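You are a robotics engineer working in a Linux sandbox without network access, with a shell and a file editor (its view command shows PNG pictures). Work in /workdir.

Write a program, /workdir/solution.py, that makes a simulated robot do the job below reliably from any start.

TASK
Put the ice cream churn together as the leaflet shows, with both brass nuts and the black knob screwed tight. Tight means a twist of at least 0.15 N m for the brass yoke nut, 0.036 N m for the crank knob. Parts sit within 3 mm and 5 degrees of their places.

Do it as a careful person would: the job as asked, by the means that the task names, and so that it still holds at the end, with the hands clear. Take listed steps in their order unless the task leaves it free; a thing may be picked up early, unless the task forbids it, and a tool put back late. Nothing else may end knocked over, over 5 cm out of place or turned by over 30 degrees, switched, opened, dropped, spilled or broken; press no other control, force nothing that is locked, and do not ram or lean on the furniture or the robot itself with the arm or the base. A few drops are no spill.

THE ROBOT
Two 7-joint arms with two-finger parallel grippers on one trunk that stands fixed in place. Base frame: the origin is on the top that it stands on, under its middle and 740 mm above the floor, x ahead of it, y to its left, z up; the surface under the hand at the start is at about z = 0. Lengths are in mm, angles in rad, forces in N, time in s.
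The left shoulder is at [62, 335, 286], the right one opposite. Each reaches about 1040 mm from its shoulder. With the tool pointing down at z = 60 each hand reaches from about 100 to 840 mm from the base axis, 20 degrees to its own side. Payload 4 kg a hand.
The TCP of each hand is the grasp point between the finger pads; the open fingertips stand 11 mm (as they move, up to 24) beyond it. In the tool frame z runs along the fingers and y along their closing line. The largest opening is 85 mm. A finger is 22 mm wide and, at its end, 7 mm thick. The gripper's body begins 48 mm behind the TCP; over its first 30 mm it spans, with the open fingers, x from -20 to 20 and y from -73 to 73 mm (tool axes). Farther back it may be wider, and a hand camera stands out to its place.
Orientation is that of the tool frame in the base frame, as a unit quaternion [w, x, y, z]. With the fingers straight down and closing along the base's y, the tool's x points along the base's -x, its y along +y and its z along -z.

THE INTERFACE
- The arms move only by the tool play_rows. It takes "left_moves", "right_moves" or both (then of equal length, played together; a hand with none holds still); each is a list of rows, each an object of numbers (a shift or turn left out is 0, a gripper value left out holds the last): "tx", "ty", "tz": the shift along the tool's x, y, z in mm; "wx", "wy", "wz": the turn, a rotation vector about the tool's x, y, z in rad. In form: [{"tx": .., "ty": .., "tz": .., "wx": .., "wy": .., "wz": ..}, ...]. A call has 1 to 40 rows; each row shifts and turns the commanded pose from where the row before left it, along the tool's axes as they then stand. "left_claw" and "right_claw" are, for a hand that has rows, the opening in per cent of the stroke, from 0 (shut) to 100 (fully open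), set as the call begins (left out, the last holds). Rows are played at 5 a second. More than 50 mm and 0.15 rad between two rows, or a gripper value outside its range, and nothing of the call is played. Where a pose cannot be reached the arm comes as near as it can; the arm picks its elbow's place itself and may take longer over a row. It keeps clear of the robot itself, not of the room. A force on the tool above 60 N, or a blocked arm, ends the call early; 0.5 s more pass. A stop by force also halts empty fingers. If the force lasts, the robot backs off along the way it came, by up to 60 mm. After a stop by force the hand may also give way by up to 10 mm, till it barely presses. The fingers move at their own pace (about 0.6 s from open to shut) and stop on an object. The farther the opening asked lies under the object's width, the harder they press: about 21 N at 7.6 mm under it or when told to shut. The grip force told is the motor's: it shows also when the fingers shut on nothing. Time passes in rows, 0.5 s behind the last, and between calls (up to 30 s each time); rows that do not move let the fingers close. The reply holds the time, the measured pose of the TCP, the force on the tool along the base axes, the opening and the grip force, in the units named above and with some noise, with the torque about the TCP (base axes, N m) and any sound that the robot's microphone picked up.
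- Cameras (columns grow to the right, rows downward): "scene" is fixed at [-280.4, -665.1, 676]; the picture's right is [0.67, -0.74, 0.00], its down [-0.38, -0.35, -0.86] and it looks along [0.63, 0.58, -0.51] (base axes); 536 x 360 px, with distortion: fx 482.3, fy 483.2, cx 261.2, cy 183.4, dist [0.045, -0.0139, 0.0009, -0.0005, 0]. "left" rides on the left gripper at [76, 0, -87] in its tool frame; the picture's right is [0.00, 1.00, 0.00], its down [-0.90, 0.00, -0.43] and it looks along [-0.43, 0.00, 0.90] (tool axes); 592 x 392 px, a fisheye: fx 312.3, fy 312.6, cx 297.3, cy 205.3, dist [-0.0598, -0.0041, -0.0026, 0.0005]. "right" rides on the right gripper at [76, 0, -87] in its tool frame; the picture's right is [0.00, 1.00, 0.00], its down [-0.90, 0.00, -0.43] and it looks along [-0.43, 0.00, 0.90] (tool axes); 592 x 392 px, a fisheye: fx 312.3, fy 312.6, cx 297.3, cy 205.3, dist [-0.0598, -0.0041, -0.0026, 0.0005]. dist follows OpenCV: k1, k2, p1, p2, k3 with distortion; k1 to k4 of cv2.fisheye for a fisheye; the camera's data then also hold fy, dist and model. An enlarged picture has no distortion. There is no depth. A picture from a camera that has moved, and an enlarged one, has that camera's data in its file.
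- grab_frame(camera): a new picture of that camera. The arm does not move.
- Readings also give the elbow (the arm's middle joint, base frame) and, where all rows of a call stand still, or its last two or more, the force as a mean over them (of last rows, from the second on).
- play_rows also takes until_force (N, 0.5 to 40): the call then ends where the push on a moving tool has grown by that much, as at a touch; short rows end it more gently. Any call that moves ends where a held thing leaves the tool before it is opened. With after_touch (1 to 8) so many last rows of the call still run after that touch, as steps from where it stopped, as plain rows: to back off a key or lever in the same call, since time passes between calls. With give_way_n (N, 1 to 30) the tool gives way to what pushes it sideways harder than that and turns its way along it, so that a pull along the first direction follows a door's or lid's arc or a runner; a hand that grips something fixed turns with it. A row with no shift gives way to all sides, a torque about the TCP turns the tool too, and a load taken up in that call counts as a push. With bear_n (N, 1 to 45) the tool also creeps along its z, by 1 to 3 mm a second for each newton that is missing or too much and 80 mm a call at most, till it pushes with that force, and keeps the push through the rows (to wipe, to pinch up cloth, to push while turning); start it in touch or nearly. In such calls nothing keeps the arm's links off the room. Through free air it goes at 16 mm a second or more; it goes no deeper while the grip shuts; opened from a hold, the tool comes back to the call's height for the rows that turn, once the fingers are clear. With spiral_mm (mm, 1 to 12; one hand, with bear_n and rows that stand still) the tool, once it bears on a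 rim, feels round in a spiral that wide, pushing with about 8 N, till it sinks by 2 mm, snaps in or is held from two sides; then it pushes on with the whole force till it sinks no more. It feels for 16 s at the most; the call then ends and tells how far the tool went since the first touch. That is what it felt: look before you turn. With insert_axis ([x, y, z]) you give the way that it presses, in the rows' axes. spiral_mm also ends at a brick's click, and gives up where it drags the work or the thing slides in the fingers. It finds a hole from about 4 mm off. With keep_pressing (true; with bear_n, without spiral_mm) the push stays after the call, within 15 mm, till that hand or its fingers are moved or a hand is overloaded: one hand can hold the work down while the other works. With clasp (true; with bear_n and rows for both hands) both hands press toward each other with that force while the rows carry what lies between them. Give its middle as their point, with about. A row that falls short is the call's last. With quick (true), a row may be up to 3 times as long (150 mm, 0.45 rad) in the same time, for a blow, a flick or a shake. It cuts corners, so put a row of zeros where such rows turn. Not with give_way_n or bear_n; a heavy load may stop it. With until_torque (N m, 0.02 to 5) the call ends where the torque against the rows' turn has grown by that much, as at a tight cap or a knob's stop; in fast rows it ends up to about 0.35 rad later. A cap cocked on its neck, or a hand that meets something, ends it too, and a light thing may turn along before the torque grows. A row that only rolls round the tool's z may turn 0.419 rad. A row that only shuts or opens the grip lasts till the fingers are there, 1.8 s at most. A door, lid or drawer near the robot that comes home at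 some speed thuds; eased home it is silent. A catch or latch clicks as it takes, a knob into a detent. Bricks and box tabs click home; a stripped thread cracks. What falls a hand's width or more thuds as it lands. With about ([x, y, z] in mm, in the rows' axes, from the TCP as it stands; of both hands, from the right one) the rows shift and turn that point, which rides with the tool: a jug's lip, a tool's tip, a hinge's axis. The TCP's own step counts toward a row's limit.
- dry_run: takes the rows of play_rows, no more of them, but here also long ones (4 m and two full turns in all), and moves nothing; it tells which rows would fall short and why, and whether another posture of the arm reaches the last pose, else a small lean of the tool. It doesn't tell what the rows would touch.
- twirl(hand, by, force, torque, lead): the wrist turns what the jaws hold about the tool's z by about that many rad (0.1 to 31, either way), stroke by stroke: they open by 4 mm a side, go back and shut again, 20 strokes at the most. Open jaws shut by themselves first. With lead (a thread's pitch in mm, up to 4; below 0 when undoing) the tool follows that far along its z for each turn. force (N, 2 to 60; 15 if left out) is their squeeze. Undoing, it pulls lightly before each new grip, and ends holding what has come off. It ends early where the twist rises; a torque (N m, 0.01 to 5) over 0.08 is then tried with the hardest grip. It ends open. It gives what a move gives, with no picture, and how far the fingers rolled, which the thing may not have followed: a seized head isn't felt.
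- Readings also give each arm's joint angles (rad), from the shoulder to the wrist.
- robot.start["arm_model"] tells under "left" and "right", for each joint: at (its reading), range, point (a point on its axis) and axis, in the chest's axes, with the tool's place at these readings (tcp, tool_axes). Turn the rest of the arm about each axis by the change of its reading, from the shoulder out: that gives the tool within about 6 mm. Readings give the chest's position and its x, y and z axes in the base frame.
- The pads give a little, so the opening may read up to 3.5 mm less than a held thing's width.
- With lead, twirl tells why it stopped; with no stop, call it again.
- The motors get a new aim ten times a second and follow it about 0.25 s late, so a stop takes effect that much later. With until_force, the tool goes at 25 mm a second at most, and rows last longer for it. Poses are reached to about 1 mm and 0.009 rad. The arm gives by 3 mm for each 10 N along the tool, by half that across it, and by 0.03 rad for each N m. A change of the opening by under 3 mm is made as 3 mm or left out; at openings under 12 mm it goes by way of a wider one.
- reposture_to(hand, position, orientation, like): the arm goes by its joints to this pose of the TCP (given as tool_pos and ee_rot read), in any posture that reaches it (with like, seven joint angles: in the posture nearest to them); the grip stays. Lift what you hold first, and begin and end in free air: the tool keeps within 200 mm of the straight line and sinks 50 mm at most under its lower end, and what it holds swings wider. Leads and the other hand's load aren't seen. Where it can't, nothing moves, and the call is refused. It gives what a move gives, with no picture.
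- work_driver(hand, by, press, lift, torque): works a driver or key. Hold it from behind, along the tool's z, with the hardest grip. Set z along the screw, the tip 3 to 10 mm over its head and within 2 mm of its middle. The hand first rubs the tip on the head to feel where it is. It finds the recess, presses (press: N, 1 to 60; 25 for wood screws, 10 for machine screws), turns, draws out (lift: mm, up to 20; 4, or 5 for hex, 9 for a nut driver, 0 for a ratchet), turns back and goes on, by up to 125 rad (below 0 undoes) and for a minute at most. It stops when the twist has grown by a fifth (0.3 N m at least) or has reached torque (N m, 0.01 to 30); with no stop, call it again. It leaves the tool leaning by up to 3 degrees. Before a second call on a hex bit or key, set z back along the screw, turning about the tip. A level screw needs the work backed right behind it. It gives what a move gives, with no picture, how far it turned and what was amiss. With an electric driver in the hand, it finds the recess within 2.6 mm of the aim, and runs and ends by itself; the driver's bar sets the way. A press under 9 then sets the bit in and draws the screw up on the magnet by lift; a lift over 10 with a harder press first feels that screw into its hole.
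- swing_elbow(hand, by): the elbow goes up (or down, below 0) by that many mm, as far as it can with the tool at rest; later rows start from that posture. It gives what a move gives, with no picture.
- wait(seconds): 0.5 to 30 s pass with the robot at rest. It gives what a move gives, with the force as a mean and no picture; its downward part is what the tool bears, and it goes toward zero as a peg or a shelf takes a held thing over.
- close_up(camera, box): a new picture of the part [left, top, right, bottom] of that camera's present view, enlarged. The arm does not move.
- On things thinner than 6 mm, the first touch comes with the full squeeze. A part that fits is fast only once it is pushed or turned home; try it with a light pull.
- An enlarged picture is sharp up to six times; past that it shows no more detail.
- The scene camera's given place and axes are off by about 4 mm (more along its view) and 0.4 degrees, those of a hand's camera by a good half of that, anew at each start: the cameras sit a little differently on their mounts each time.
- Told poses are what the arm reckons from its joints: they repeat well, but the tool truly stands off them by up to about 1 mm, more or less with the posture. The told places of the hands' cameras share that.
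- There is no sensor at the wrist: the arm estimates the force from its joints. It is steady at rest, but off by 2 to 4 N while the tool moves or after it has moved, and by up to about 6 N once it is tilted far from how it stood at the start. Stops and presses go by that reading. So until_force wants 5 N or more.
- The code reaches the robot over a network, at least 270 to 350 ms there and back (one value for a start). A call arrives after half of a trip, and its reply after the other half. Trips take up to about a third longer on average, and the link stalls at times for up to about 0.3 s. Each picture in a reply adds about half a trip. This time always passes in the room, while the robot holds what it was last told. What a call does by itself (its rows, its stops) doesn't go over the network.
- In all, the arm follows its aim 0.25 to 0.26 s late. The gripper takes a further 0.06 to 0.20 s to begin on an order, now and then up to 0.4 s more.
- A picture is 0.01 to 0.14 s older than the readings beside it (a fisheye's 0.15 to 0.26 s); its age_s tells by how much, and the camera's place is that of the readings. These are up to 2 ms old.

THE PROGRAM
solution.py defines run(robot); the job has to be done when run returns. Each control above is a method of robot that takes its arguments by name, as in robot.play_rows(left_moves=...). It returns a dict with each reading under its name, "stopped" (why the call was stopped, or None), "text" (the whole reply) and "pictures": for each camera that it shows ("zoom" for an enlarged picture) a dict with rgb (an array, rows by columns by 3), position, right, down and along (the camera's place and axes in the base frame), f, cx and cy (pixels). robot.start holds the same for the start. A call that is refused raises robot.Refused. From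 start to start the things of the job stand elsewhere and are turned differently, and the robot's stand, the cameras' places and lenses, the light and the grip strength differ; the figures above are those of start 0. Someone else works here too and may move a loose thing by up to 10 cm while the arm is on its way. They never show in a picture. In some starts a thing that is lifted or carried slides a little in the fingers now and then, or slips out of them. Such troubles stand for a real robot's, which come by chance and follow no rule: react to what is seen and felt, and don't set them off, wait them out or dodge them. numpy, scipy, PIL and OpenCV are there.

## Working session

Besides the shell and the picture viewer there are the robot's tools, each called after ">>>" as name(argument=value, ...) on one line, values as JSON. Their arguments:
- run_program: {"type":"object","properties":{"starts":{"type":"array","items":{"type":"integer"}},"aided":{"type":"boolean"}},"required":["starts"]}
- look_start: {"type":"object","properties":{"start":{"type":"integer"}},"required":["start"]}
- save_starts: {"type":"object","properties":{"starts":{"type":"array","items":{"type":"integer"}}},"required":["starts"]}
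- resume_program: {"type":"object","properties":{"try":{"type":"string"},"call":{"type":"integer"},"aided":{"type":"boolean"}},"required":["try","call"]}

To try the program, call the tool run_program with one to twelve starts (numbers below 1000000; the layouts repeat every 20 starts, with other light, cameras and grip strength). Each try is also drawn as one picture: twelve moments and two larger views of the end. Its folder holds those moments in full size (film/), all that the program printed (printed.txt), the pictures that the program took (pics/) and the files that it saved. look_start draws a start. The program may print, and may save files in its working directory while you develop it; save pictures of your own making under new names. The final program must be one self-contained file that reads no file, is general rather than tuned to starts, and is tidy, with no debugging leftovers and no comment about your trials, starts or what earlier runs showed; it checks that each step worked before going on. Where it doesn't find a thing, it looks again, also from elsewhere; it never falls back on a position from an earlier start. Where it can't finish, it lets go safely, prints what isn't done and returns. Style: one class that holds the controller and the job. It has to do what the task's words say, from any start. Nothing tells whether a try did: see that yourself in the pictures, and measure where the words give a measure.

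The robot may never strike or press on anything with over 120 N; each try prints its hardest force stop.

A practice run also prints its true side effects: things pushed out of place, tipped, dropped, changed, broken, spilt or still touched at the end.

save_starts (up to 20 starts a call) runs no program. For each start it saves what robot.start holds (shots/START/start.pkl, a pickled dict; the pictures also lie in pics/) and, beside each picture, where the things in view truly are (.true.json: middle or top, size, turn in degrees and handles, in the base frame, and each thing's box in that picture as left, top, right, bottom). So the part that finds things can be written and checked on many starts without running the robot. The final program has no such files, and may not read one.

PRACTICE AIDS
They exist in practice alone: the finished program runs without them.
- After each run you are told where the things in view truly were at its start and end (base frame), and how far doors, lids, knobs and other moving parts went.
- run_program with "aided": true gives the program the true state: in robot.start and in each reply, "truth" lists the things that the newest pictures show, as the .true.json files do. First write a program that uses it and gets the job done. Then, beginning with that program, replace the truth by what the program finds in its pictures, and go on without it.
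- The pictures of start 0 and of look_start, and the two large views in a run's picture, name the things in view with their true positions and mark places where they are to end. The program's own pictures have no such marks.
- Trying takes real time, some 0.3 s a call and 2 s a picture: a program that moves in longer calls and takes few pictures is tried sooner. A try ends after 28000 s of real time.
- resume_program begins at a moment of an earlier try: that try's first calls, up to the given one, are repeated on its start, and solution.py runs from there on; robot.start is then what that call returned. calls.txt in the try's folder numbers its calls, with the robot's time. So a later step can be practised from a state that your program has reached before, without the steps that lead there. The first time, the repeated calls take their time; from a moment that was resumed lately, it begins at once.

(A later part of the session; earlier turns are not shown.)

```bash
cd /workdir; sed -n 480,949p src/f_job.py
```

```text
        tool, others = self.tool(load.hand), self.others()
        before = tool @ load.held
        closing, axis = tool[:3, 1], before[:3, 2]
        across = unit(np.cross(closing, axis))
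        pads = frame(across, closing, np.cross(across, closing), apply(tool, Z * (fingertip(load.site.width) - 8)))
        middle = apply(before, body.centre)
        best = fit(body, before, [view], doubt_about(pads, (0.015, 0.04, 0.1, 2, 0.4, 2), middle), others, FINE)
        best_score = agreement(body, best, [view], others)[0] + 0.04
        doubt = doubt_about(pads, (0.08, 0.08, 0.1, 2, 0.6, 2), middle)
        slides = [(cant, pitch, 0, 0, 0) for cant, pitch in product((0, -0.2, 0.2), (0, -0.15, 0.15, -0.3, 0.3))]
        slides += [(0, 0, 0, x, z) for x, z in product((0, -4, 4), (-8, -4, 3))]
        slides += [(0, 0, spin, 0, 0) for spin in (-0.2, 0.2)]
        for *angles, x, z in slides:
            start = pads @ shift(x, 0, z) @ turn(angles) @ inverse(pads) @ before
            pose = fit(body, start, [view], doubt, others, FINE)
            score = agreement(body, pose, [view], others)[0]
            if score > best_score:
                best, best_score = pose, score
        load.held = inverse(tool) @ best
        return norm(apply(best, body.corners) - apply(before, body.corners)).max()

    # ------------------------------------------------------------ taking and putting

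    def pick(self, name):
        """Takes hold of a part. Gives the plan that it followed, or None if there is no room for any."""
        item = self.things[name]
        for hand in HANDS:
            if np.abs(self.joints(hand)[:6:2]).max() > 2:
                self.park(hand)
        plan = self.reach_first(self.pick_plans(name))
        if plan is None:
            return None
        hand, others = plan.hand, self.others(name)
        view = self.picture(hand, apply(item.pose, item.body.centre), item.body.radius + 8)
        pose = fit(item.body, item.pose, [view], (0.01, 0.01, 0.05, 2, 2, 0.4), others)
        if agreement(item.body, pose, [view], others)[0] < 0.3:
            raise RuntimeError(f"the {name} is no longer where it was")
        self.move(hand, pose @ plan.grasp.tool @ shift(0, 0, -RUN_UP + 8))
        self.feel_down(hand, pose @ plan.grasp.tool)
        self.set_fingers(hand, 0)
        if not -4.5 < self.opening(hand) - plan.grasp.site.width < 3:
            self.let_go(hand, plan.opening)
            raise RuntimeError(f"the fingers did not shut on the {name} as they should")
        self.load, plan.load.origin, item.pose = plan.load, pose, None
        self.mounted.discard(name)
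        return plan

    def pick_plans(self, name):
        item, scene = self.things[name], self.scene(name)
        sides, options, known = list(approaches(item)), [], {}
        for hand in HANDS if sides else ():
            for side, effort in zip(sides, self.effort(hand, [side.tool for side in sides])):
                cost = side.cost + effort + 5 * sum(angle_between(side.tool, tool) < 0.2 for tool in item.dead_ends)
                options.append((cost + 8, Record(hand=hand, side=side, direct=False)))
                if side.site.last and abs(side.pitch) < 31 * DEG:
                    options.append((cost + 4 * abs(side.pitch), Record(hand=hand, side=side, direct=True)))

        def grasp_cost(plan):
            grasp = plan.grasp = plan.side.grasp = plan.side.grasp or best_grasp(scene, item, plan.side)
            if grasp.cost == np.inf:
                return np.inf
            tool, held = item.pose @ grasp.tool, inverse(grasp.tool)
            plan.goal, plan.then, plan.opening = drawn_back(tool), [tool], grasp.opening
            plan.load = Record(hand=plan.hand, name=name, site=grasp.site, held=held, origin=item.pose)
            room = ways_out(scene, self.arms[plan.hand], tool, grasp.site.width, self.cargo(name, held))[0]
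            plan.least = 0 if plan.direct else next(iter(set_down_poses(item, plan.load)), (np.inf,))[0]
            return grasp.cost + plan.least + max(0, -3 - room)

        def onward_cost(plan):
            key = plan.hand, plan.direct, (plan.grasp.tool if plan.grasp.site.ways else plan.grasp.place).tobytes()
            if key not in known:
                plans = self.seat_plans if plan.direct else self.set_down_plans
                known[key] = next(plans(plan.load, scene), (np.inf,))[0]
            return known[key] - plan.least

        return cheapest_first(options, grasp_cost, onward_cost)

    def let_go(self, hand, opening):
        """Opens the fingers and draws them back."""
        if self.carries(hand):
            self.things[self.load.name].pose = self.tool(hand) @ self.load.held
            self.load = None
        self.set_fingers(hand, opening)
        self.move(hand, drawn_back(self.tool(hand)), step=20)

    def vantage(self, spots):
        """What it costs the better placed arm to reach down on each of the spots."""
        tools = [pointing_down((x, y, 40), np.pi) for x, y, _ in spots]
        return np.min([strain(arm, tools) for arm in self.arms.values()], axis=0)

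    def set_down_plans(self, load, scene):
        item, middle = self.things[load.name], self.things["pail"].pose[1, 3]
        spots = np.array(list(product(range(180, 541, 40), middle + np.arange(-480, 481, 40), (0.0,))))
        footprint = np.vstack([circle(radius, 0, sides=12) for radius in (1, 16, min(item.body.radius, 50) + 5)])
        floors = ground(scene.boards, spots[:, None] + footprint)
        room = cKDTree(scene.cloud[:, :2]).query(spots[:, :2])[0]
        free = (np.ptp(floors, axis=1) == 0) & (room > 60)
        spots, away = spots[free] + floors[free, :1] * Z, norm(spots[free, :2] - load.origin[:2, 3])
        costs = np.maximum(0, 130 - room[free]) / 40 + self.vantage(spots) + away / 400
        options = []
        for cost, pose in set_down_poses(item, load)[:4]:
            stays = (away < 100) * (abs(lean(pose) - lean(load.origin)) < 0.4)
            turned = [turn(Z * yaw) @ pose @ inverse(load.held) for yaw in ALL_ROUND]
            tools = [shift(spot) @ tool for spot, tool in product(spots, turned)]
            totals = np.repeat(cost + costs + 3 * stays, len(turned)) + self.effort(load.hand, tools)
            options += [(total, lowering(load.hand, tool)) for total, tool in zip(totals, tools) if total < np.inf]
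        cargo, opening = self.cargo(load.name, load.held), load.site.width + SPARE
        return cheapest_first(options, lambda plan: crowding(min(
            clearance(scene, plan.goal, opening, cargo), least_room(scene, plan.then, opening)) - 10))

    def set_down(self):
        """Stands the load on a free spot, upright if this grip allows, so that it can be taken anew."""
        load, item = self.load, self.things[self.load.name]
        hand, opening = load.hand, load.site.width + SPARE
        plan = self.reach_first(self.set_down_plans(load, self.scene()), 24)
        if plan is None:
            item.dead_ends.append(load.origin @ inverse(load.held))
            if abs(self.load_height() - load.origin[2, 3]) < 4:
                return self.let_go(hand, opening)
            if not (plan := self.reach_first([(0, lowering(hand, item.dead_ends[-1]))])):
                raise RuntimeError(f"there is no place to put the {load.name} down")
        wanted = plan.then[0] @ load.held
        self.look_in_hand()
        tool = wanted @ inverse(load.held)
        self.move(hand, shift(0, 0, 15) @ tool)
        self.move(hand, shift(0, 0, -6) @ tool, until_force=5)
        self.let_go(hand, opening)
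        item.pose = wanted
        if lean(wanted) < item.steady + 0.01:
            item.pose = turn(swing_between(wanted[:3, 2], Z), apply(wanted, item.body.centre)) @ wanted

    def seat(self, name):
        """The pose in which a part goes in, and the turns about its axis that do as well."""
        pail, height = self.things["pail"].pose, SEATS[name][0]
        turns = np.arange(0, 360, {"yoke": 180, "crank": 90}.get(name, 15)) * DEG
        if name in NUTS:
            return pail @ shift(self.stud_sides[name] * STUD_X, 0, height), turns
        if name in ("can", "yoke"):
            return pail @ shift(0, 0, height), turns
        support = self.things["can" if name in ("dasher", "cover") else "dasher"].pose
        place = apply(support, Z * (108 if name in ("dasher", "cover") else DASHER_TOP - 8))
        return upright((*place[:2], height), heading(support)), turns

    def seat_plans(self, load, scene):
        hand, name, site, held = load.hand, load.name, load.site, load.held
        seat, turns = self.seat(name)
        tools = [seat @ turn(Z * angle) @ inverse(held) for angle in turns]
        hover = shift(0, 0, SEATS[name][1] + 20 - SEATS[name][0])
        costs = self.effort(hand, tools) + strain(self.arms[hand], [hover @ tool for tool in tools])
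        cargo, opening = self.cargo(name, held), site.width + SPARE
        options = [(cost, Record(hand=hand, goal=hover @ tool, opening=None, turn=angle,
                                 then=[hover @ tool @ shift(0, 45, 0), hover @ tool @ shift(0, -45, 0), tool]))
                   for cost, tool, angle in zip(costs, tools, turns)]
        return cheapest_first(options, lambda plan: crowding(min(
            least_room(scene, plan.then[:2], site.width, cargo),
            least_room(scene, [plan.then[2], drawn_back(plan.then[2])], opening))))

    def sight_seat(self, name):
        """Measures, past the load, what it goes on to. Gives its seat and where it first engages."""
        hand, hover = self.load.hand, self.tool(self.load.hand)
        supports = {"can": ["pail"], "dasher": ["can"], "cover": ["can", "dasher"], "yoke": ["pail", "dasher"],
                    "crank": ["dasher"], "knob": ["dasher"]}.get(name, [])
        height, radius = {"can": (110, 115), "dasher": (122, 60), "cover": (150, 55), "yoke": (135, 115),
                          "crank": (170, 24), "knob": (175, 24)}.get(name, (138, 24))
        centre, views = np.array([*self.seat(name)[0][:2, 3], height]), []
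        for side in (45, -45):
            self.move(hand, hover @ shift(0, side, 0))
            views.append(self.picture(hand, centre, radius))
            views[-1].blockers.append((self.things[name].body, self.tool(hand) @ self.load.held, 1.5))
        self.move(hand, hover)
        scores = []
        for support in supports:
            item, others = self.things[support], self.others(support)
            starts = [item.pose @ turn(Z * spin * DEG) for spin in ((0, 22, -22, 45) if name == "crank" else (0,))]
            doubt = (0.01, 0.01, 0.2, 3, 3, 0.7) if support == "dasher" else LEVEL_DOUBT
            pose, score = best_fit(item.body, starts, views, doubt, others)
            scores.append(score)
            if score > 0.3:
                self.note(support, pose)
        seat = self.seat(name)[0]
        if name in NUTS:
            others = self.others("pail")
            stud = fit(self.stud, upright(seat[:3, 3] * (1, 1, 0)), views, (0.002, 0.002, 0.01, 2, 2, 1), others)
            scores.append(agreement(self.stud, stud, views, others)[0])
            seat[:2, 3] = apply(stud, Z * STUD_TOP)[:2]
        if scores[0] < 0.3:
            self.take_stock(self.survey(), self.loose_things())
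            raise RuntimeError(f"the place for the {name} is not where it was")
        entry = apply(self.things["dasher"].pose, Z * DASHER_TOP) if name in ("cover", "yoke") else seat[:3, 3]
        return seat, entry

    def insert(self, name):
        """Brings the load to its seat on the churn and lets go of it there."""
        load = self.load
        plan = self.reach_first(self.seat_plans(load, self.scene()))
        if plan is None:
            self.set_down()
            raise RuntimeError(f"the {name} cannot be mounted in this grip")
        hand, (height, meets) = load.hand, SEATS[name]
        self.offered.add(name)
        seat, entry = self.sight_seat(name)
        seat = seat @ turn(Z * plan.turn)

        def tool_at(place, z):
            return upright((*place[:2], z), heading(seat)) @ inverse(load.held)

        for _ in range(3):
            change = self.look_in_hand()
            self.move(hand, tool_at(entry, meets + 16))
            if change < 4:
                break
        halfway = (height + meets) / 2 + 3 * (meets - height > 20)
        way_in = tool_at(entry, meets - 6), tool_at(seat[:3, 3], halfway), tool_at(seat[:3, 3], height - 6)
        touched = self.move(hand, *way_in, until_force=7)
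        if touched and self.load_height() > height + 3:
            down = (-Z @ self.tool(hand)[:3, :3]).tolist()
            self.play(hand, [{}] * 2, bear_n=6, spiral_mm=3, insert_axis=down)
            if self.load_height() > height + 3:
                self.move(hand, shift(0, 0, height - 6 - self.load_height()) @ self.tool(hand), until_force=7)
        if not touched or abs(self.load_height() - height) > 3.5:
            self.move(hand, shift(0, 0, meets + 20 - self.load_height()) @ self.tool(hand), step=25)
            self.set_down()
            raise RuntimeError(f"the {name} did not go home")
        self.let_go(hand, load.site.width + SPARE)
        self.things[name].pose = seat
        self.mounted.add(name)

    def load_height(self):
        return (self.tool(self.load.hand) @ self.load.held)[2, 3]

    def in_place(self, name):
        """Whether a part, as last measured, sits where it belongs."""
        pose = inverse(self.things["pail"].pose) @ self.things[name].pose
        off = norm(pose[:2, 3] - (self.stud_sides.get(name, 0) * STUD_X, 0))
        low, high = SCREWED_DOWN.get(name, SEATS[name][0]), SEATS[name][0]
        slack, slant = {"can": (2.2, 3), "dasher": (5, 4), "yoke": (3, 3)}.get(name, (4, 10))
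        if name == "yoke":
            off = max(off, STUD_X * abs(pose[1, 0]))
        return off < slack and lean(pose) < slant * DEG and low - 3.5 < pose[2, 3] < high + 3.5

    def push_plans(self, name):
        """Ways to sweep shut fingertips across a part's place that push it to where there is more room."""
        whole, cloud = self.scene(), self.cargo(name, self.things[name].pose)
        middle, floor, options = cloud.mean(0), cloud[:, 2].min(), []
        steps = [apply(pose, self.things[BOARDS[0]].body.cloud) for pose in self.boards() if floor < BOARD_TOP / 2]
        scene = self.scene(name, extra=steps)
        tools = [pointing_down((0, 0, 0), yaw, pitch * DEG) @ shift(0, 0, -fingertip(0))
                 for yaw, pitch in product(ALL_ROUND, (0, 25, -25, 45, -45, 60))]
        tools = [raised(tool, floor + 4, 0, None) for tool in tools]
        for way, offset, run_up in product(map(compass, ALL_ROUND), (0, 8, -8), (18, 30)):
            ahead, aside = ((cloud - middle) @ np.c_[way, np.cross(Z, way)]).T
            gaps = [scene.tree.query(cloud + step * way)[0].min() for step in (PUSH / 3, PUSH / 1.5, PUSH)]
            if min(gaps) < 2:
                continue
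            touch = way * (ahead + 5 * np.maximum(0, np.abs(aside - offset) - 8)).min() + offset * np.cross(Z, way)
            goals = [shift((middle + touch) * (1, 1, 0) - run_up * way) @ tool for tool in tools]
            cost = min(5, self.vantage([middle + PUSH * way])[0]) + (max(0, 60 - gaps[-1]) + abs(offset)) / 10
            for hand in HANDS:
                options += [(cost + run_up / 30 + effort + 3 * (1 + goal[2, 2]),
                             Record(hand=hand, goal=goal, opening=0, way=way,
                                    then=[shift((run_up + PUSH - 9) * way) @ goal]))
                            for goal, effort in zip(goals, self.effort(hand, goals))]
        return cheapest_first(options, lambda plan: crowding(clearance(whole, plan.goal, 0)),
                              lambda plan: crowding(least_room(scene, between(plan.goal, plan.then[0], 12), 0)))

    def push_clear(self, name):
        """Pushes a part away from what is round it. If there is no way to, its place is in doubt."""
        item = self.things[name]
        if plan := self.reach_first(self.push_plans(name)):
            self.feel_down(plan.hand, plan.then[0])
            self.move(plan.hand, shift(-10 * plan.way) @ plan.then[0])
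        item.pose = plan and shift(PUSH * plan.way) @ item.pose

    def mount(self, name):
        """One attempt to get a part into its place; it ends with the part seen there."""
        for _ in range(6):
            if self.load is not None and self.load.name != name:
                self.set_down()
            if self.load is None:
                self.locate(name)
                if name in NUTS and name not in self.stud_sides:
                    nearer = np.sign(apply(inverse(self.things["pail"].pose), self.things[name].pose[:3, 3])[0])
                    self.stud_sides[name] = -sum(self.stud_sides.values()) or nearer
                if self.in_place(name):
                    self.mounted.add(name)
                    return
                if not (plan := self.pick(name)):
                    self.push_clear(name)
                    raise RuntimeError(f"no hand could get at the {name}")
                if not plan.direct:
                    self.set_down()
                    continue
            self.insert(name)
        raise RuntimeError(f"the {name} does not stay in its place")

    # ------------------------------------------------------------ screwing

    def turning_plans(self, place, yaws, sweeps, opening, scene, hands):
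        """Ways to stand a hand upright at the place, at a yaw from which it can roll through one of the sweeps."""
        options = []
        for hand, yaw, (rank, sweep) in product(hands, yaws, enumerate(sweeps)):
            tool = pointing_down(place, yaw)
            arc = [tool @ turn(Z * angle) for angle in np.linspace(0, sweep, int(abs(sweep) / 0.6) + 2)[1:]]
            joints, room = postures(self.arms[hand], [tool, *arc])
            smooth = np.abs(np.diff(joints, axis=0)).max((0, 2)) < 3
            cramped = max(0, 0.45 - (room.min(0) * smooth).max())
            singular = max(0, 0.5 - np.abs(joints[0, :, 1]).min())    # upper arm nearly upright
            cost = self.effort(hand, [tool])[0] + 4 * cramped + 10 * singular + 2 * (rank + self.mishaps[hand])
            options.append((cost, Record(hand=hand, goal=tool, then=arc, opening=opening, sweep=sweep)))
        return cheapest_first(options, lambda plan: crowding(least_room(scene, [plan.goal, *plan.then], opening)))

    def stand_over(self, place, yaws, sweeps, opening, scene):
        """Brings a free hand to where it can turn a part, with its elbow well clear of the trunk."""
        for _ in range(3):
            plan = self.reach_first(self.turning_plans(place, yaws, sweeps, opening, scene, self.free_hands()), 16)
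            if plan is None:
                break
            if norm(np.subtract(self.state[plan.hand + "_elbow"][:2], TRUNK)) > 180:
                return plan
            self.mishaps[plan.hand] += 1
            self.park(plan.hand)
        raise RuntimeError("no hand has room to turn there")

    def spin_down(self, name):
        """Twists shut fingertips on a nut's top till it sinks no more: the yoke leaves no room to grip and turn."""
        top = apply(self.things[name].pose, 17 * Z)
        plan = self.stand_over(top + Z * (fingertip(0) + 6), ALL_ROUND, (4.7, 3.1, 1.6), 0, self.scene(name))
        hand, start, turned, heights = plan.hand, plan.goal, [0.0], []
        while turned[-1] < 80 and len(heights) < 50:
            if not self.move(hand, shift(0, 0, -13) @ start, until_force=5):
                break
            heights.append(self.tool(hand)[2, 3])
            start = shift(0, 0, heights[-1] + 4 - start[2, 3]) @ start
            if turned[-1] > 12 and np.interp(turned[-1] - 12, turned, heights) < heights[-1] + 0.5:
                break
            sweep = min(plan.sweep, 2.7 - self.arms[hand].senses[6] * self.joints(hand)[6])
            self.roll(hand, sweep, bear_n=6)
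            rolled = (heading(inverse(start) @ self.tool(hand)) + 0.5) % (2 * np.pi) - 0.5
            self.move(hand, start @ turn(Z * rolled))
            self.roll(hand, -rolled)
            turned.append(turned[-1] + rolled)
        self.move(hand, shift(0, 0, 15) @ start)

    def twist(self, hand, tries, start=None, **arguments):
        """Turns what is between the fingers, each time from the start pose if one is given.
        Tells whether it resisted with the torque asked twice running."""
        stops = 0
        for _ in range(tries):
            stopped = self.call("twirl", hand=hand, **arguments)["stopped"]
            if stopped and "rose to the torque" not in stopped:
                self.mishaps[hand] += 1
                self.let_go(hand, 38 if self.opening(hand) > 15 else 0)
                raise RuntimeError(f"the turning was cut short: {stopped}")
            stops = stops + 1 if stopped else 0
            if start is not None:
                self.move(hand, start)
            if stops == 2:
                break
        return stops == 2

    def tighten_nut(self, name):
        item = self.things[name]
        for torque in (0.25, 0.23, 0.21, 0.2):
            for spin in range(3):
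                if item.pose[2, 3] > SCREWED_DOWN[name] + 1.7 or (spin == 0 and torque < 0.24):
                    self.spin_down(name)
                    self.mount(name)
            place = apply(item.pose, Z * (5 + fingertip(27)))
            yaws = heading(self.things["pail"].pose) + np.array([15, 195]) * DEG
            plan = self.stand_over(place, yaws, (0.65,), 38, self.scene(name, "yoke", "pail"))
            tight = self.twist(plan.hand, 7, plan.goal, by=0.5, torque=torque, lead=1)
            self.let_go(plan.hand, 38)
            if tight:
                return
        raise RuntimeError(f"the {name} does not come tight")

    def holder_plans(self, axis):
        """Ways to lay shut fingers in the handle's path, from the side, clear of a hand that turns the knob."""
        turner = hand_shape(hand_boxes(36), 12).cloud
        swept = [apply(pointing_down(axis + 36 * Z, yaw * DEG), turner) for yaw in range(0, 360, 20)]
        scene, options = self.scene(extra=swept), []
        for hand, side, slope, way in product(HANDS, np.arange(0, 360, 15) * DEG, (15, 25), (1, -1)):
            inward, along = -unit(compass(side) + np.tan(slope * DEG) * Z), way * np.cross(Z, compass(side))
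            path = np.array([*axis[:2], 187]) + CRANK_REACH * compass(side)
            tool = frame(np.cross(along, inward), along, inward, path - (fingertip(0) - 10) * inward)
            plan = Record(hand=hand, goal=drawn_back(tool), then=[tool], opening=0)
            options.append((self.effort(hand, [tool])[0], plan))
        return cheapest_first(options, lambda plan: crowding(least_room(scene, [plan.goal, *plan.then], 0)))

    def tighten_knob(self):
        """One hand stops the crank's handle while the other screws the knob down."""
        knob = self.things["knob"].pose[:3, 3]
        stop = self.reach_first(self.holder_plans(knob), 16)
        if stop is None:
            raise RuntimeError("no hand can stop the crank")
        self.feel_down(stop.hand, stop.then[0])
        self.holder = stop.hand
        try:
            plan = self.stand_over(knob + Z * (12 + fingertip(26)), ALL_ROUND, (2.0,), 36, self.scene("knob"))
            tight = self.twist(plan.hand, 12, by=25, torque=0.15, lead=0.8)
            self.let_go(plan.hand, 36)
            self.park(plan.hand)
        finally:
            self.holder = None
        self.let_go(stop.hand, 0)
        if not tight:
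            raise RuntimeError("the knob does not come tight")

    def tighten(self, name):
        """One attempt to screw a nut or the knob tight; it ends with the part seen screwed down."""
        self.mount(name)
        if name in NUTS:
            self.tighten_nut(name)
        else:
            self.tighten_knob()
        self.things[name].pose[2, 3] = SCREWED_DOWN[name]
        self.locate(name)
        if not self.in_place(name) or self.things[name].pose[2, 3] > SCREWED_DOWN[name] + 2.5:
            raise RuntimeError(f"the {name} is not down on its seat")

    def set_crank(self):
        """Turns the crank by its knob till it stands across the yoke, as in the leaflet."""
        for _ in range(5):
            self.locate("crank")
            crank, knob = self.things["crank"], self.things["knob"].pose[:3, 3]
            angle = wrap(heading(crank.pose) - heading(self.things["pail"].pose) - np.pi / 2 - 1.2, np.pi) + 1.2
            if abs(angle) < 2 * DEG:
                return
            plan = self.stand_over(knob + Z * (14 + fingertip(26)), ALL_ROUND, (angle,), 34,
                                   self.scene("knob", "crank"))
            self.set_fingers(plan.hand, 0)
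            self.roll(plan.hand, angle)
            crank.pose = crank.pose @ turn(-Z * angle)
            self.let_go(plan.hand, 34)
        raise RuntimeError("the crank does not stay across the yoke")

    # ------------------------------------------------------------ the whole

    def persist(self, step, *arguments, attempts=8):
        """Tries a step till it works. Tells whether it did."""
        for attempt in range(attempts):
            try:
                if attempt in (2, 4, 6):
                    self.clear_hands()
                step(*arguments)
                return True
            except Exception as trouble:
                print(f"Setback: {trouble}.")
        return False

    def clear_hands(self):
        if self.load is not None:
            self.set_down()
        for hand in HANDS:
            self.park(hand)

    def build(self):
        steps = [("find the parts", self.set_up, ())]
        for name in (*ORDER[:6], NUTS[0], *ORDER[6:]):
            verb, step = ("tighten", self.tighten) if name in SCREWED_DOWN else ("mount", self.mount)
            steps.append((f"{verb} the {name}", step, (name,)))
        steps.append(("set the crank across the yoke", self.set_crank, ()))
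        while steps and self.persist(steps[0][1], *steps[0][2]):
            print(f"Done: {steps.pop(0)[0]}.")
        self.persist(self.clear_hands, attempts=3)
        print("Not done: " + "; ".join(step[0] for step in steps) + "." if steps else "The churn is put together.")


def run(robot):
    ChurnBuilder(robot).build()
```

```bash
cd /workdir; cat src/e_plan.py
```

```text
# ---------------------------------------------------------------- room for the hand, and grips

BOX_SLACK = np.array([1.5, 1.5, 2.5, 3, 6, 8, 8, 8, 8, 12])
SPARE, RUN_UP, PUSH, CEILING, WIDE_OPEN = 16.0, 35.0, 45.0, 222.0, 85.0


@cache
def hand_corners(opening):
    """The corners of the hand's boxes, box by box."""
    corners = np.array([list(product(*box.T)) for box in hand_boxes(opening)])
    return np.concatenate([corners, corners * (1, -1, 1)], 1)


def hand_shape(boxes, grain=500):
    return shape([block(box[:, 0], side * box[:, 1], box[:, 2], creases=False)
                  for box in boxes for side in (-1, 1)], 500, grain)


def ground(boards, points, margin=2.0):
    """The height of the table, or of a board, under the points."""
    on_board = np.zeros(points.shape[:-1], bool)
    for pose in boards:
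        on_board |= (np.abs(apply(inverse(pose), points)[..., :2]) < np.array([110, 100]) + margin).all(-1)
    return on_board * BOARD_TOP


def clearance(scene, tool, opening, load=None):
    """The room in mm that a hand and its load (points in the tool frame) have to spare."""
    corners = apply(tool, hand_corners(opening))
    if ((corners[..., 2] - ground(scene.boards, corners)).min(1) < BOX_SLACK).any():
        return -10.0
    room = (box_gaps(hand_boxes(opening), tool, scene.columns) - BOX_SLACK).min()
    if load is not None and room > -1:
        room = min(room, scene.tree.query(apply(tool, load), distance_upper_bound=40)[0].min() - 3)
    return min(room, 30.0)


def least_room(scene, tools, opening, load=None):
    return min(clearance(scene, tool, opening, load) for tool in tools)


def lowest(tool, opening, load=None):
    low = apply(tool, hand_corners(opening))[..., 2].min()
    return low if load is None else min(low, apply(tool, load)[:, 2].min())


def raised(tool, level, opening, load, way=Z):
    return shift(way * max(0, level - lowest(tool, opening, load))) @ tool


def ways_up(scene, tool, opening, load, way, heights):
    """Paths from a pose to travelling height: straight and, for a leaning tool, straightening it."""
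    yield [tool, raised(tool, CEILING, opening, load, way)]
    for height in heights if tool[2, 2] > -0.98 else ():
        bend = shift(way * height) @ tool
        top = raised(turn(swing_between(tool[:3, 2], -Z), bend[:3, 3]) @ bend, CEILING, opening, load, way)
        if least_room(scene, between(bend, top, 20), opening, load) > 3:
            yield [tool, bend, top]
            return


def ways_out(scene, arm, tool, opening, load):
    """The room above a pose in the freest direction that the arm can follow, and the paths that way.
    If there is no such direction, the room is -inf and the paths go straight up."""
    ways = [Z] + [Z + 0.35 * compass(angle) for angle in np.arange(8) * np.pi / 4]
    if tool[2, 2] < -0.6:
        ways.insert(1, tool[:3, 2] / tool[2, 2])
    heights = np.arange(12, max(13, CEILING + 10 - lowest(tool, opening, load)), 22)
    room, best = -np.inf, []
    for way in ways:
        gap = least_room(scene, [shift(way * height) @ tool for height in heights], opening, load)
        if gap > room + 1.5:
            paths = ways_up(scene, tool, opening, load, way, heights)
            if paths := [path for path in paths if np.isfinite(strain(arm, path[1:])).all()]:
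                room, best = gap, paths
        if room > 2:
            break
    return room, best or list(ways_up(scene, tool, opening, load, Z, heights))


def way_across(scene, arm, start, goal, opening, load, long_way):
    """The lowest free path between the tops of two ways out, bowed away from the shoulder; None if there is none."""
    for level in CEILING + np.arange(0, 200, 25):
        up, down = (raised(pose, level, opening, load) for pose in (start, goal))
        path = np.array([up, *between(up, down, long_way=long_way)])
        spokes = path[:, :2, 3] - arm.shoulder[:2]
        least = np.minimum(np.linspace(*norm(spokes[[0, -1]]), len(path)), 450)
        path[:, :2, 3] += unit(spokes) * np.maximum(0, least - norm(spokes))[:, None]
        if all(lowest(pose, opening, load) > CEILING - 5 and clearance(scene, pose, opening, load) > 3
               for pose in path[1:]):
            return list(path)
    return None


def crowding(room):
    """What it costs to have only this much room."""
    return max(0.0, 1 - room / 8) ** 2 * 2 if room >= 0 else np.inf


def strain(arm, tools):
    """What it costs an arm to reach each of the poses."""
    room = postures(arm, tools)[1].max(1)
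    return np.where(room > 0.05, 5 * np.maximum(0, 0.35 - room), np.inf)


def cheapest_first(options, *further_costs):
    """Yields (cost, option) from such pairs by rising cost, with further costs reckoned only as needed."""
    heap = [(cost, 0, k, option) for k, (cost, option) in enumerate(options) if np.isfinite(cost)]
    heapq.heapify(heap)
    while heap:
        cost, stage, k, option = heapq.heappop(heap)
        if stage == len(further_costs):
            yield cost, option
        elif np.isfinite(cost := cost + further_costs[stage](option)):
            heapq.heappush(heap, (cost, stage + 1, k, option))


def drawn_back(tool):
    return tool @ shift(0, 0, -RUN_UP)


def lowering(hand, tool):
    """The plan to lower a load till the tool is at this pose, and to leave it there."""
    return Record(hand=hand, goal=shift(0, 0, 25) @ tool, then=[tool, drawn_back(tool)], opening=None)


def pad_places(site, pitch):
    """The ways to lay the pads on a grip at this pitch, best first: (cost, tool pose about the grip's axis)."""
    stretch = np.linspace(site.low, site.high, 40)
    length = site.high - site.low
    places = {}
    heights = np.linspace(site.high, site.low, int(length / 10) + 3)
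    for height, bite, edge in product(heights, (1, 2.5, 4, 6, 8, 10, 14, 20, 28), (0, 8, -8) if length < 5 else (0,)):
        aside, depth = np.sin(pitch) * (stretch - height) - edge, np.cos(pitch) * (stretch - height) + bite
        on_pad = (np.abs(aside) < 10) & (depth > 1) & (depth < 34)
        covered = on_pad.mean() * length
        if covered > min(3.5, length / 2) and (abs(pitch) > 0.6 or site.crosswise
                                               or height - bite * np.cos(pitch) > 1.5):
            cost = 2 * max(0, 1 - covered / min(length, 18)) + abs(aside[on_pad].mean()) / 12
            cost += max(0, 1 - depth[on_pad].mean() / 10) + bite / 200
            tool = pointing_down((0, 0, height), 0, pitch) @ shift(edge, 0, bite - fingertip(site.width))
            places[tuple(np.round(tool[:3, 3] / 1.5))] = cost, tool
    return sorted(places.values(), key=lambda place: place[0])


def fits_fingers(body, site, tool):
    """Whether the fingers can come round a part and shut on it, the tool's pose being in its frame."""
    trials = ((site.width + 4, 0), (site.width + SPARE / 2, 0), (site.width + SPARE / 2, RUN_UP / 2))
    return all(box_gaps(hand_boxes(opening), tool @ shift(0, 0, -back), body.cloud.T).min() > 0.7
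               for opening, back in trials)


def approaches(item):
    """The sides from which to take hold of a part where it lies, from above or aslant."""
    for site, pitch in product(item.grips, np.arange(-165, 181, 15) * DEG):
        up = (item.pose @ site.axes)[2, :3]
        places, level = pad_places(site, pitch), np.arctan2(up[0], -up[1])
        ways = level + np.arange(0, 360, 15) * DEG if site.ways is None else np.array(site.ways) * DEG
        for way in ways if places else ():
            spin = site.axes @ turn(Z * (way - np.pi / 2))
            tool = item.pose @ spin @ places[0][1]
            if tool[2, 2] < -0.4 and abs(tool[2, 1]) < 0.6:
                yield Record(site=site, pitch=pitch, spin=spin, places=places, tool=tool, grasp=None,
                             cost=0.6 * (1 + tool[2, 2]) + 3 * abs(tool[2, 1]))


def best_grasp(scene, item, approach):
    """The firmest grasp from this side that the part and its surroundings leave room for."""
    site, best = approach.site, Record(cost=np.inf)
    for (cost, place), spare in product(approach.places, (SPARE, SPARE / 2)):
        cost, tool, room = cost + (spare < SPARE), item.pose @ approach.spin @ place, np.inf
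        for opening, back in ((site.width, 0), (site.width + spare, 0), (site.width + spare, RUN_UP)):
            if cost + crowding(room) < best.cost:
                room = min(room, clearance(scene, tool @ shift(0, 0, -back), opening))
        if cost + crowding(room) < best.cost and fits_fingers(item.body, site, approach.spin @ place):
            best = Record(cost=cost + crowding(room), site=site, place=place, tool=approach.spin @ place,
                          opening=site.width + spare)
    return best


def set_down_poses(item, load):
    """How a part in hand can be let go of over the table, best first: (cost, its pose).
    Best so that it ends upright, else nearer to that than it was, else only somewhere roomier."""
    axes = [side * unit(axis) for axis in load.held[:2, :3] * (1, 1, 0) if norm(axis) > 0.2 for side in (1, -1)]
    tilts, ways = (item.steady / 2, item.steady, 76 * DEG, 90 * DEG, 105 * DEG), []
    for attitude in (np.eye(4), load.origin, *(turn(axis * tilt) for axis, tilt in product(axes, tilts) if tilt)):
        rise, tilt = -attitude[2, :3] @ load.held[2, :3], lean(attitude)
        rides = abs(attitude[2, :3] @ load.held[1, :3]) > 0.7 and tilt < 1    # it would stay on the lower finger
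        if rise > -0.05 and not rides:
            pose = resting(item.body, attitude)
            heights = apply(pose @ inverse(load.held), hand_corners(load.site.width + SPARE))[..., 2].min(1)
            drop = max(0, (BOX_SLACK - heights).max() + 2)
            cost, middle = 2 * tilt / (item.steady + 0.01), apply(pose, item.body.centre)[2]
            if cost > 2:
                cost = 5 + tilt + middle / 12 + 15 * (tilt > lean(load.origin) - 0.4)
            if drop < 2 + item.body.radius / 2 and (middle < 45 or tilt == 0):
                ways.append((cost + drop / 4 + 2 * (1 - rise) ** 2, shift(0, 0, drop) @ pose))
    return sorted(ways, key=lambda way: way[0])
```

```bash
cd /workdir; ls runs | tail -20; cat dev/lg.sh; grep -n "out of reach" runs/047_start63/log.txt runs/047_start76/log.txt | cut -c1-200
```

```text
042_start42
042_start44
042_start45
042_start47
042_start49
043_start47
044_start47
045_start47
046_start48
046_start50
046_start54
046_start55
046_start62
046_start64
047_start60
047_start63
047_start66
047_start72
047_start76
047_start77
#!/bin/bash
# compact log view: lg.sh run [from-call [to-call]]
awk -v a=${2:-0} -v b=${3:-99999} '{n=substr($1,2)+0} n>=a && n<=b' /workdir/runs/$1/log.txt | grep -v "TRUTH moved cream can.*tilt 90\|PRINT Done\|stopped twirl\|in_place.*False (-\?[0-9][0-9][0-9]\|stopped play_rows.*as much as was asked\|stopped play_rows.*it sank" | sed -e 's/ r[0-9]*\]/]/; s/ hand would fall short: row [0-9, ]*/ /; s/ (1 is at the shoulder)//; s/play_rows .* joints allow[^|]*| /spiral /; s/the commanded pose.*//; s/ ttilt/ t/; s/ tyaw/ y/' | cut -c1-${W:-170}
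runs/047_start63/log.txt:41:[158 289s r404]  REACH ['left hand out of reach, approached as far as the arm can: row 1 (row 1: joint 1 at its end (1 is at the shoulder); short by 9.0 mm and 0.052 rad)']
runs/047_start63/log.txt:42:[158 289s r404]  !! set_down the left arm stopped short: out of reach
runs/047_start63/log.txt:44:[158 289s r404] PRINT Setback: the left arm stopped short: out of reach.
runs/047_start76/log.txt:73:[286 504s r528]   REACH ['left hand out of reach, approached as far as the arm can: row 2 (row 2: joint 1 at its end (1 is at the shoulder); short by 7.0 mm and 0.0 rad)']
runs/047_start76/log.txt:74:[286 504s r528]   !! sight_seat the left arm stopped short: out of reach
runs/047_start76/log.txt:75:[286 504s r528] PRINT Setback: the left arm stopped short: out of reach.
```

```bash
cd /workdir; cat dev/inst.py
```

```text
# ======== dev instrumentation
import pickle, glob, time, traceback, os, sys
np.set_printoptions(precision=1, suppress=True, linewidth=200)
TN=dict(pail='ice cream pail',leaflet='churn leaflet',basket='ironing basket',yoke='churn yoke',can='cream can',dasher='ice cream dasher',cover='can cover',crank='ice cream crank',knob='crank knob')
TN.update({n:'brass yoke nut' for n in NUTS})
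_LOG=open('log.txt','w'); _B=[None]; _T0=time.time(); _STOP=[None]
def log(*a):
    b=_B[0]; print(f"[{b.n} {b.state['clock']:.0f}s r{time.time()-_T0:.0f}]"+' '*b.depth,*a,file=_LOG,flush=True)
def ps(p):
    return 'None' if p is None else f"({p[0,3]:.1f},{p[1,3]:.1f},{p[2,3]:.1f} l{lean(p)/DEG:.1f} h{heading(p)/DEG:.0f})"
def _overlay(view,body,pose,bl):
    im=np.clip(view.image[:,:,::-1],0,255).astype(np.uint8).copy()
    idx=visible_edges(body,pose,view,bl)
    if len(idx):
        f=match_edges(body,pose,view,idx,0.3); ok=f.clear*np.exp(-.5*(f.gap/np.maximum(.3,f.pixel))**2)
        for (u,v),o in zip(project(view,f.points),ok):
            cv2.circle(im,(int(u*8),int(v*8)),9,(0,255,0) if o>.4 else (255,0,255),-1,cv2.LINE_AA,3)
    s=440/max(im.shape[:2]); im=cv2.resize(im[::-1,::-1],None,fx=s,fy=s,interpolation=cv2.INTER_AREA)
    return cv2.copyMakeBorder(im,0,440-im.shape[0],0,440-im.shape[1],0)
def snap(tag,body,pose,views,bl=()):
    cv2.imwrite(f'o{_B[0].n:04d}_{tag.replace(" ","")}.jpg',np.hstack([_overlay(v,body,pose,bl) for v in views[:4]]),[1,80])
_agreement=agreement; _AG=[]
def agreement(body,pose,views,blockers=(),slack=0.3):
    r=_agreement(body,pose,views,blockers,slack); _AG.append((r[0],r[1],body,pose,views,blockers)); del _AG[:-80]; return r
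_contrast=contrast
def contrast(v,p,b):
    r=_contrast(v,p,b); log('contrast %.3f'%r)
    if unit(v.pose[:3,3]-p.mean(0))[2]<.9: cv2.imwrite(f'o{_B[0].n:04d}_mouth.jpg',np.clip(v.image[::-1,::-1,::-1],0,255).astype(np.uint8))
    return r
_wl=with_lugs
def with_lugs(p,v):
    r=_wl(p,v)
    if r is not p: log('LUGS turned',ps(p),'->',ps(r),_B[0].err('pail',r))
    return r
_search=search
def search(volume,views,item,rests,*a,**k):
    t0=time.process_time(); p,s=_search(volume,views,item,rests,*a,**k); b=_B[0]; n=[n for n,t in b.things.items() if t is item][0]
    log('search' if rests is item.rests else 'TUMBLE',n,ps(p),'%.2f'%s,b.err(n,p),'%.0fs'%(time.process_time()-t0)); return p,s
class Stop(Exception): pass
class Dev(ChurnBuilder):
    KEEP=('cameras','stud_sides','mounted','offered','load','holder','parked','mishaps','n','step','truth','start0')
    def __init__(self,robot):
        _B[0]=self; self.n=0; self.depth=0; self.step=0; self.truth={}; self.skip=0; self.k=0; self.state=robot.start
        if robot.start['clock']<0.3:
            self.start0=robot.start; ChurnBuilder.__init__(self,robot); self.eat(robot.start)
        else:
            key='%.2f_%.1f'%(robot.start['clock'],sum(robot.start['left_tool_pos'])+sum(robot.start['right_tool_pos']))
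            fs=sorted(glob.glob('/workdir/runs/*/ck_*_%s.pkl'%key))
            if not fs:
                fs=sorted(glob.glob('/workdir/runs/*/ck_*_%.2f_*.pkl'%robot.start['clock']))
            d=pickle.load(open(fs[-1],'rb'))
            ChurnBuilder.__init__(self,Record(start=d['start0'])); self.robot=robot; self.state=robot.start
            for n,t in d.pop('things').items(): self.things[n].__dict__.update(t)
            self.__dict__.update(d); self.mounted=set(self.mounted); self.offered|=self.mounted; self.skip=self.step; log('resumed',fs[-1])
            if os.path.exists(f:=os.path.dirname(fs[-1])+'/first.pkl'): self.first_views=[Record(**{**v,'image':v['image'].astype(np.float32)}) for v in pickle.load(open(f,'rb'))]
    def ck(self,tag):
        d={k:v for k,v in self.__dict__.items() if k in self.KEEP+EXTRA_KEEP}
        d['things']={n:{k:v for k,v in t.__dict__.items() if k not in('body','rests','grips','period','dark','colour')} for n,t in self.things.items()}
        d['cameras']={h:Record(**{**c.__dict__,'lens':Record(**{**c.lens.__dict__,'image':np.zeros(c.lens.image.shape,np.uint8)})}) for h,c in self.cameras.items()}
        d['start0']={**self.start0,'pictures':{h:{**p,'rgb':p['rgb']*0} for h,p in self.start0['pictures'].items()}}
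        if self.n==getattr(self,'ckn',-1) or self.last not in ('play_rows','wait','twirl','close_up'): return
        self.ckn=self.n
        if self.first_views and self.step>1 and not os.path.exists('first.pkl'): pickle.dump([{**v.__dict__,'image':np.round(v.image).astype(np.uint8),'trust':None,'blockers':[]} for v in self.first_views],open('first.pkl','wb'))
        key='%.2f_%.1f'%(self.state['clock'],sum(self.state['left_tool_pos'])+sum(self.state['right_tool_pos']))
        pickle.dump(d,open(f'ck_{self.n:04d}{tag.replace(" ","")}_{key}.pkl','wb'))
    last=None
    def eat(self,r):
        t=r.get('truth')
        if t:
            t=t['things'] if isinstance(t,dict) else t
            for x in t:
                if x['name']=='brass yoke nut':
                    self.truth.setdefault('nuts',[]); self.truth['nuts']=[y for y in self.truth['nuts'] if norm(np.subtract(y['centre'],x['centre']))>15][-3:]+[x]
                else:
                    o=self.truth.get(x['name'])
                    if o and 'centre' in x and 'centre' in o and norm(np.subtract(o['centre'],x['centre']))>4 and not(self.load and TN[self.load.name]==x['name']): log('TRUTH moved',x['name'],o['centre'],'->',x['centre'],'tilt',x.get('tilt'))
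                    self.truth[x['name']]=x
                    if self.load and TN[self.load.name]==x['name'] and self.load.name not in ('crank','dasher','yoke'):
                        d=norm(apply(self.tool(self.load.hand)@self.load.held,self.things[self.load.name].body.centre)-x['centre'])
                        if d>4: log('LOAD off %.0f'%d,x['centre'],x.get('tilt'))
                    elif self.load and TN[self.load.name]==x['name']:
                        p=self.tool(self.load.hand)@self.load.held
                        if abs(lean(p)/DEG-(x.get('tilt') or 0))>8: log('LOAD tilt',ps(p),x['centre'],x.get('tilt'))
    def err(self,n,p):
        if p is None or not self.truth: return ''
        c=apply(p,self.things[n].body.centre)
        ts=self.truth.get('nuts',[]) if n in NUTS else [self.truth[TN[n]]] if TN.get(n) in self.truth else []
        if not ts: return ''
        t=min(ts,key=lambda t:norm(c-t['centre'])); return f"err{c-t['centre']} ttilt{t.get('tilt')} tyaw{t.get('yaw')}"
    def call(self,name,**a):
        try: r=ChurnBuilder.call(self,name,**a)
        except self.robot.Refused as e:
            self.n+=1; self.last=None; log('REFUSED',name,str(e)[:300]); raise
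        self.n+=1; self.last=name; self.eat(r)
        if 'out of reach' in r.get('text','') and name!='dry_run': log('REACH',[l for l in r['text'].split('\n') if 'out of reach' in l])
        if r.get('stopped'): log('stopped',name,r['stopped'][:160],{k:v for k,v in a.items() if 'moves' not in k})
        if name=='dry_run' and 'would fall short' in r['text']: log('dry',r['text'][:260].replace('\n',' '))
        elif name=='twirl' or 'spiral_mm' in a: log(name,' | '.join(l for l in r['text'].split('\n') if not l.startswith(('left_','right_','chest','clock','truth','head pan','stops so')))[:400])
        elif 'sound' in r.get('text','') or 'heard' in r.get('text',''): log('SOUND',[l for l in r['text'].split('\n') if 'sound' in l or 'heard' in l])
        return r
    def persist(self,step,*a,**k):
        self.k+=1
        if self.k<self.skip: return True
        self.step=self.k; self.ck('step'); 
        if STOP_AT and self.k>=STOP_AT: raise Stop
        log('STEP',self.k,step.__name__,a); return ChurnBuilder.persist(self,step,*a,**k)
def _wrap(name,before=None,after=None,ck=False):
    f=getattr(ChurnBuilder,name)
    def g(self,*a,**k):
        if ck: self.ck(name)
        if before and (x:=before(self,*a,**k)) is not None: log(name,*x)
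        self.depth+=1; del _AG[:]
        try: r=f(self,*a,**k)
        except RuntimeError as e:
            if not hasattr(e,'seen'):
                e.seen=1; log('!!',name,e)
                if _AG: x=max(_AG,key=lambda x:x[0]); log('   best agreement %.2f'%x[0]); snap('fail'+name,*x[2:])
            raise
        finally: self.depth-=1
        if after: log(name,'->',*after(self,r,*a,**k))
        return r
    g.__name__=name; setattr(Dev,name,g)
def _measured(s,r,n,views):
    snap('m'+n,s.things[n].body,r[0],views,s.others(n)); return n,ps(r[0]),'%.2f'%r[1],s.err(n,r[0])
def _inhand(s,r):
    x=max(_AG,key=lambda x:x[0]); l=s.load; p=s.tool(l.hand)@l.held; snap('h'+l.name,x[2],p,x[4],x[5])
    v=x[4][0]; pickle.dump(dict(view=Record(**{**v.__dict__,'image':v.image.astype(np.float16),'blockers':[]}),tool=s.tool(l.hand),opening=s.opening(l.hand),name=l.name,site=l.site,first=_AG[0][3],best=p,truth=s.truth,poses={n:t.pose for n,t in s.things.items()}),open(f'h{s.n:04d}.pkl','wb'))
    return 'change %.1f score %.2f first %.2f'%(r,x[0],_AG[0][0]),ps(p),s.err(l.name,p),'w',s.opening(l.hand)
def _seat(s,r,n):
    best={}
    for x in _AG:
        if id(x[2]) not in best or x[0]>best[id(x[2])][0]: best[id(x[2])]=x
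    for k,x in enumerate(best.values()): snap(f's{n}{k}',*x[2:])
    return ps(r[0]),r[1],[('%.2f'%x[0],ps(x[3])) for x in best.values()]
def _plan(s,r,*a):
    if r is None: return ('NO PLAN',)
    if not hasattr(r,'side') and not hasattr(r,'turn') and not r.then: return (r.hand[0],)
    return r.hand,ps(r.goal),*((f'pitch {r.side.pitch/DEG:.0f} direct {r.direct} open {r.opening:.0f} w {r.grasp.site.width}',) if hasattr(r,'side') else ())
_nm=lambda s,*a,**k:[x for x in a if isinstance(x,(str,int,float))]
for _n in ('set_up','survey','set_down','spin_down','tighten_nut','tighten_knob','set_crank','clear_hands'): _wrap(_n,_nm)
for _n in ('locate','insert'): _wrap(_n,_nm,ck=True)
_wrap('pick',_nm,lambda s,r,n:(r.direct,'w',s.opening(s.load.hand),'ag %.2f'%_AG[-1][0] if _AG else '') if r else ('NONE',))
_wrap('measure',lambda s,n,v:_dump(s,'m',n,v) or None,_measured); _wrap('look_in_hand',None,_inhand); _wrap('sight_seat',None,_seat)
_wrap('in_place',None,lambda s,r,n:(n,r,ps(inverse(s.things['pail'].pose)@s.things[n].pose)))
def _dump(s,tag,name,views):
    pickle.dump(dict(name=name,views=[(v.n,v.pose,v.blockers[0][1],v.opening) for v in views],poses={n:t.pose for n,t in s.things.items()},ruled={n:t.ruled_out for n,t in s.things.items()},mounted=set(s.mounted),truth=s.truth),open(f'{tag}{s.n:04d}.pkl','wb')); return ()
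_wrap('take_stock',lambda s,v,names,w=None:(w,*_dump(s,'k',w,v)))
_pic=ChurnBuilder.picture
def _picture(s,hand,*a,**k):
    v=_pic(s,hand,*a,**k); v.n=s.n; v.opening=s.opening(hand); return v
Dev.picture=_picture
_wrap('push_clear',_nm)
_wrap('reposture',lambda s,h,g,l:(h,np.round(s.state[h+'_joint angles'],1),'like',l),lambda s,r,h,*a:(r,np.round(s.state[h+'_joint angles'],1)))
_st=ChurnBuilder.still_there
def _still(self,n,views):
    del _AG[:]; r=_st(self,n,views)
    if _AG and (not r or _AG[-1][0]<.42): log('still_there',n,r,'%.2f %.0fmm'%_AG[-1][:2]); snap('t'+n,*_AG[-1][2:])
    return r
Dev.still_there=_still
_fp=ChurnBuilder.follow_pail
def _follow(self,start,views):
    old=self.things['pail'].pose; t0=time.process_time(); r=_fp(self,start,views); p=self.things['pail'].pose
    if not r or old is None or norm(p[:3,3]-old[:3,3])+90*abs(heading(p@inverse(old)))>2: log('follow_pail',r,ps(old),'->',ps(p),'%.2f'%_AG[-1][0],self.err('pail',p),len(views),'t%.1f'%(time.process_time()-t0))
    return r
Dev.follow_pail=_follow
_rf=ChurnBuilder.reach_first
def _reach(self,*a):
    r=_rf(self,*a); t=_plan(self,r)
    if len(t)>1 or r is None: log('reach',*t,r and np.round(self.state[r.hand+'_joint angles'],1))
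    elif abs(self.state[r.hand+'_joint angles'][0])>2 or abs(self.state[r.hand+'_joint angles'][2])>2: log('wound',r.hand,np.round(self.state[r.hand+'_joint angles'],1))
    return r
Dev.reach_first=_reach
_lg=ChurnBuilder.let_go
def _letgo(self,hand,opening):
    if self.carries(hand): log('let_go',self.load.name,ps(self.tool(hand)@self.load.held),'F',self.state[hand+'_wrist_force'])
    _lg(self,hand,opening)
Dev.let_go=_letgo
_print=print
def print(*a,**k):
    if 'file' in k: _print(*a,**k)
    else:
        log('PRINT',*a)
        if sys.exc_info()[0] not in (None,RuntimeError): log(traceback.format_exc()); _print(traceback.format_exc()[-500:])
        if not a[0].startswith('Done'): _print(*a)
EXTRA_KEEP=(); STOP_AT=0
def run(robot):
    b=Dev(robot)
    try: b.build()
    except Stop: pass
    except Exception: log(traceback.format_exc()); _print(traceback.format_exc()[-600:])
    _print('calls',b.n,'clock',b.state['clock'],'real %.0f'%(time.time()-_T0))
```

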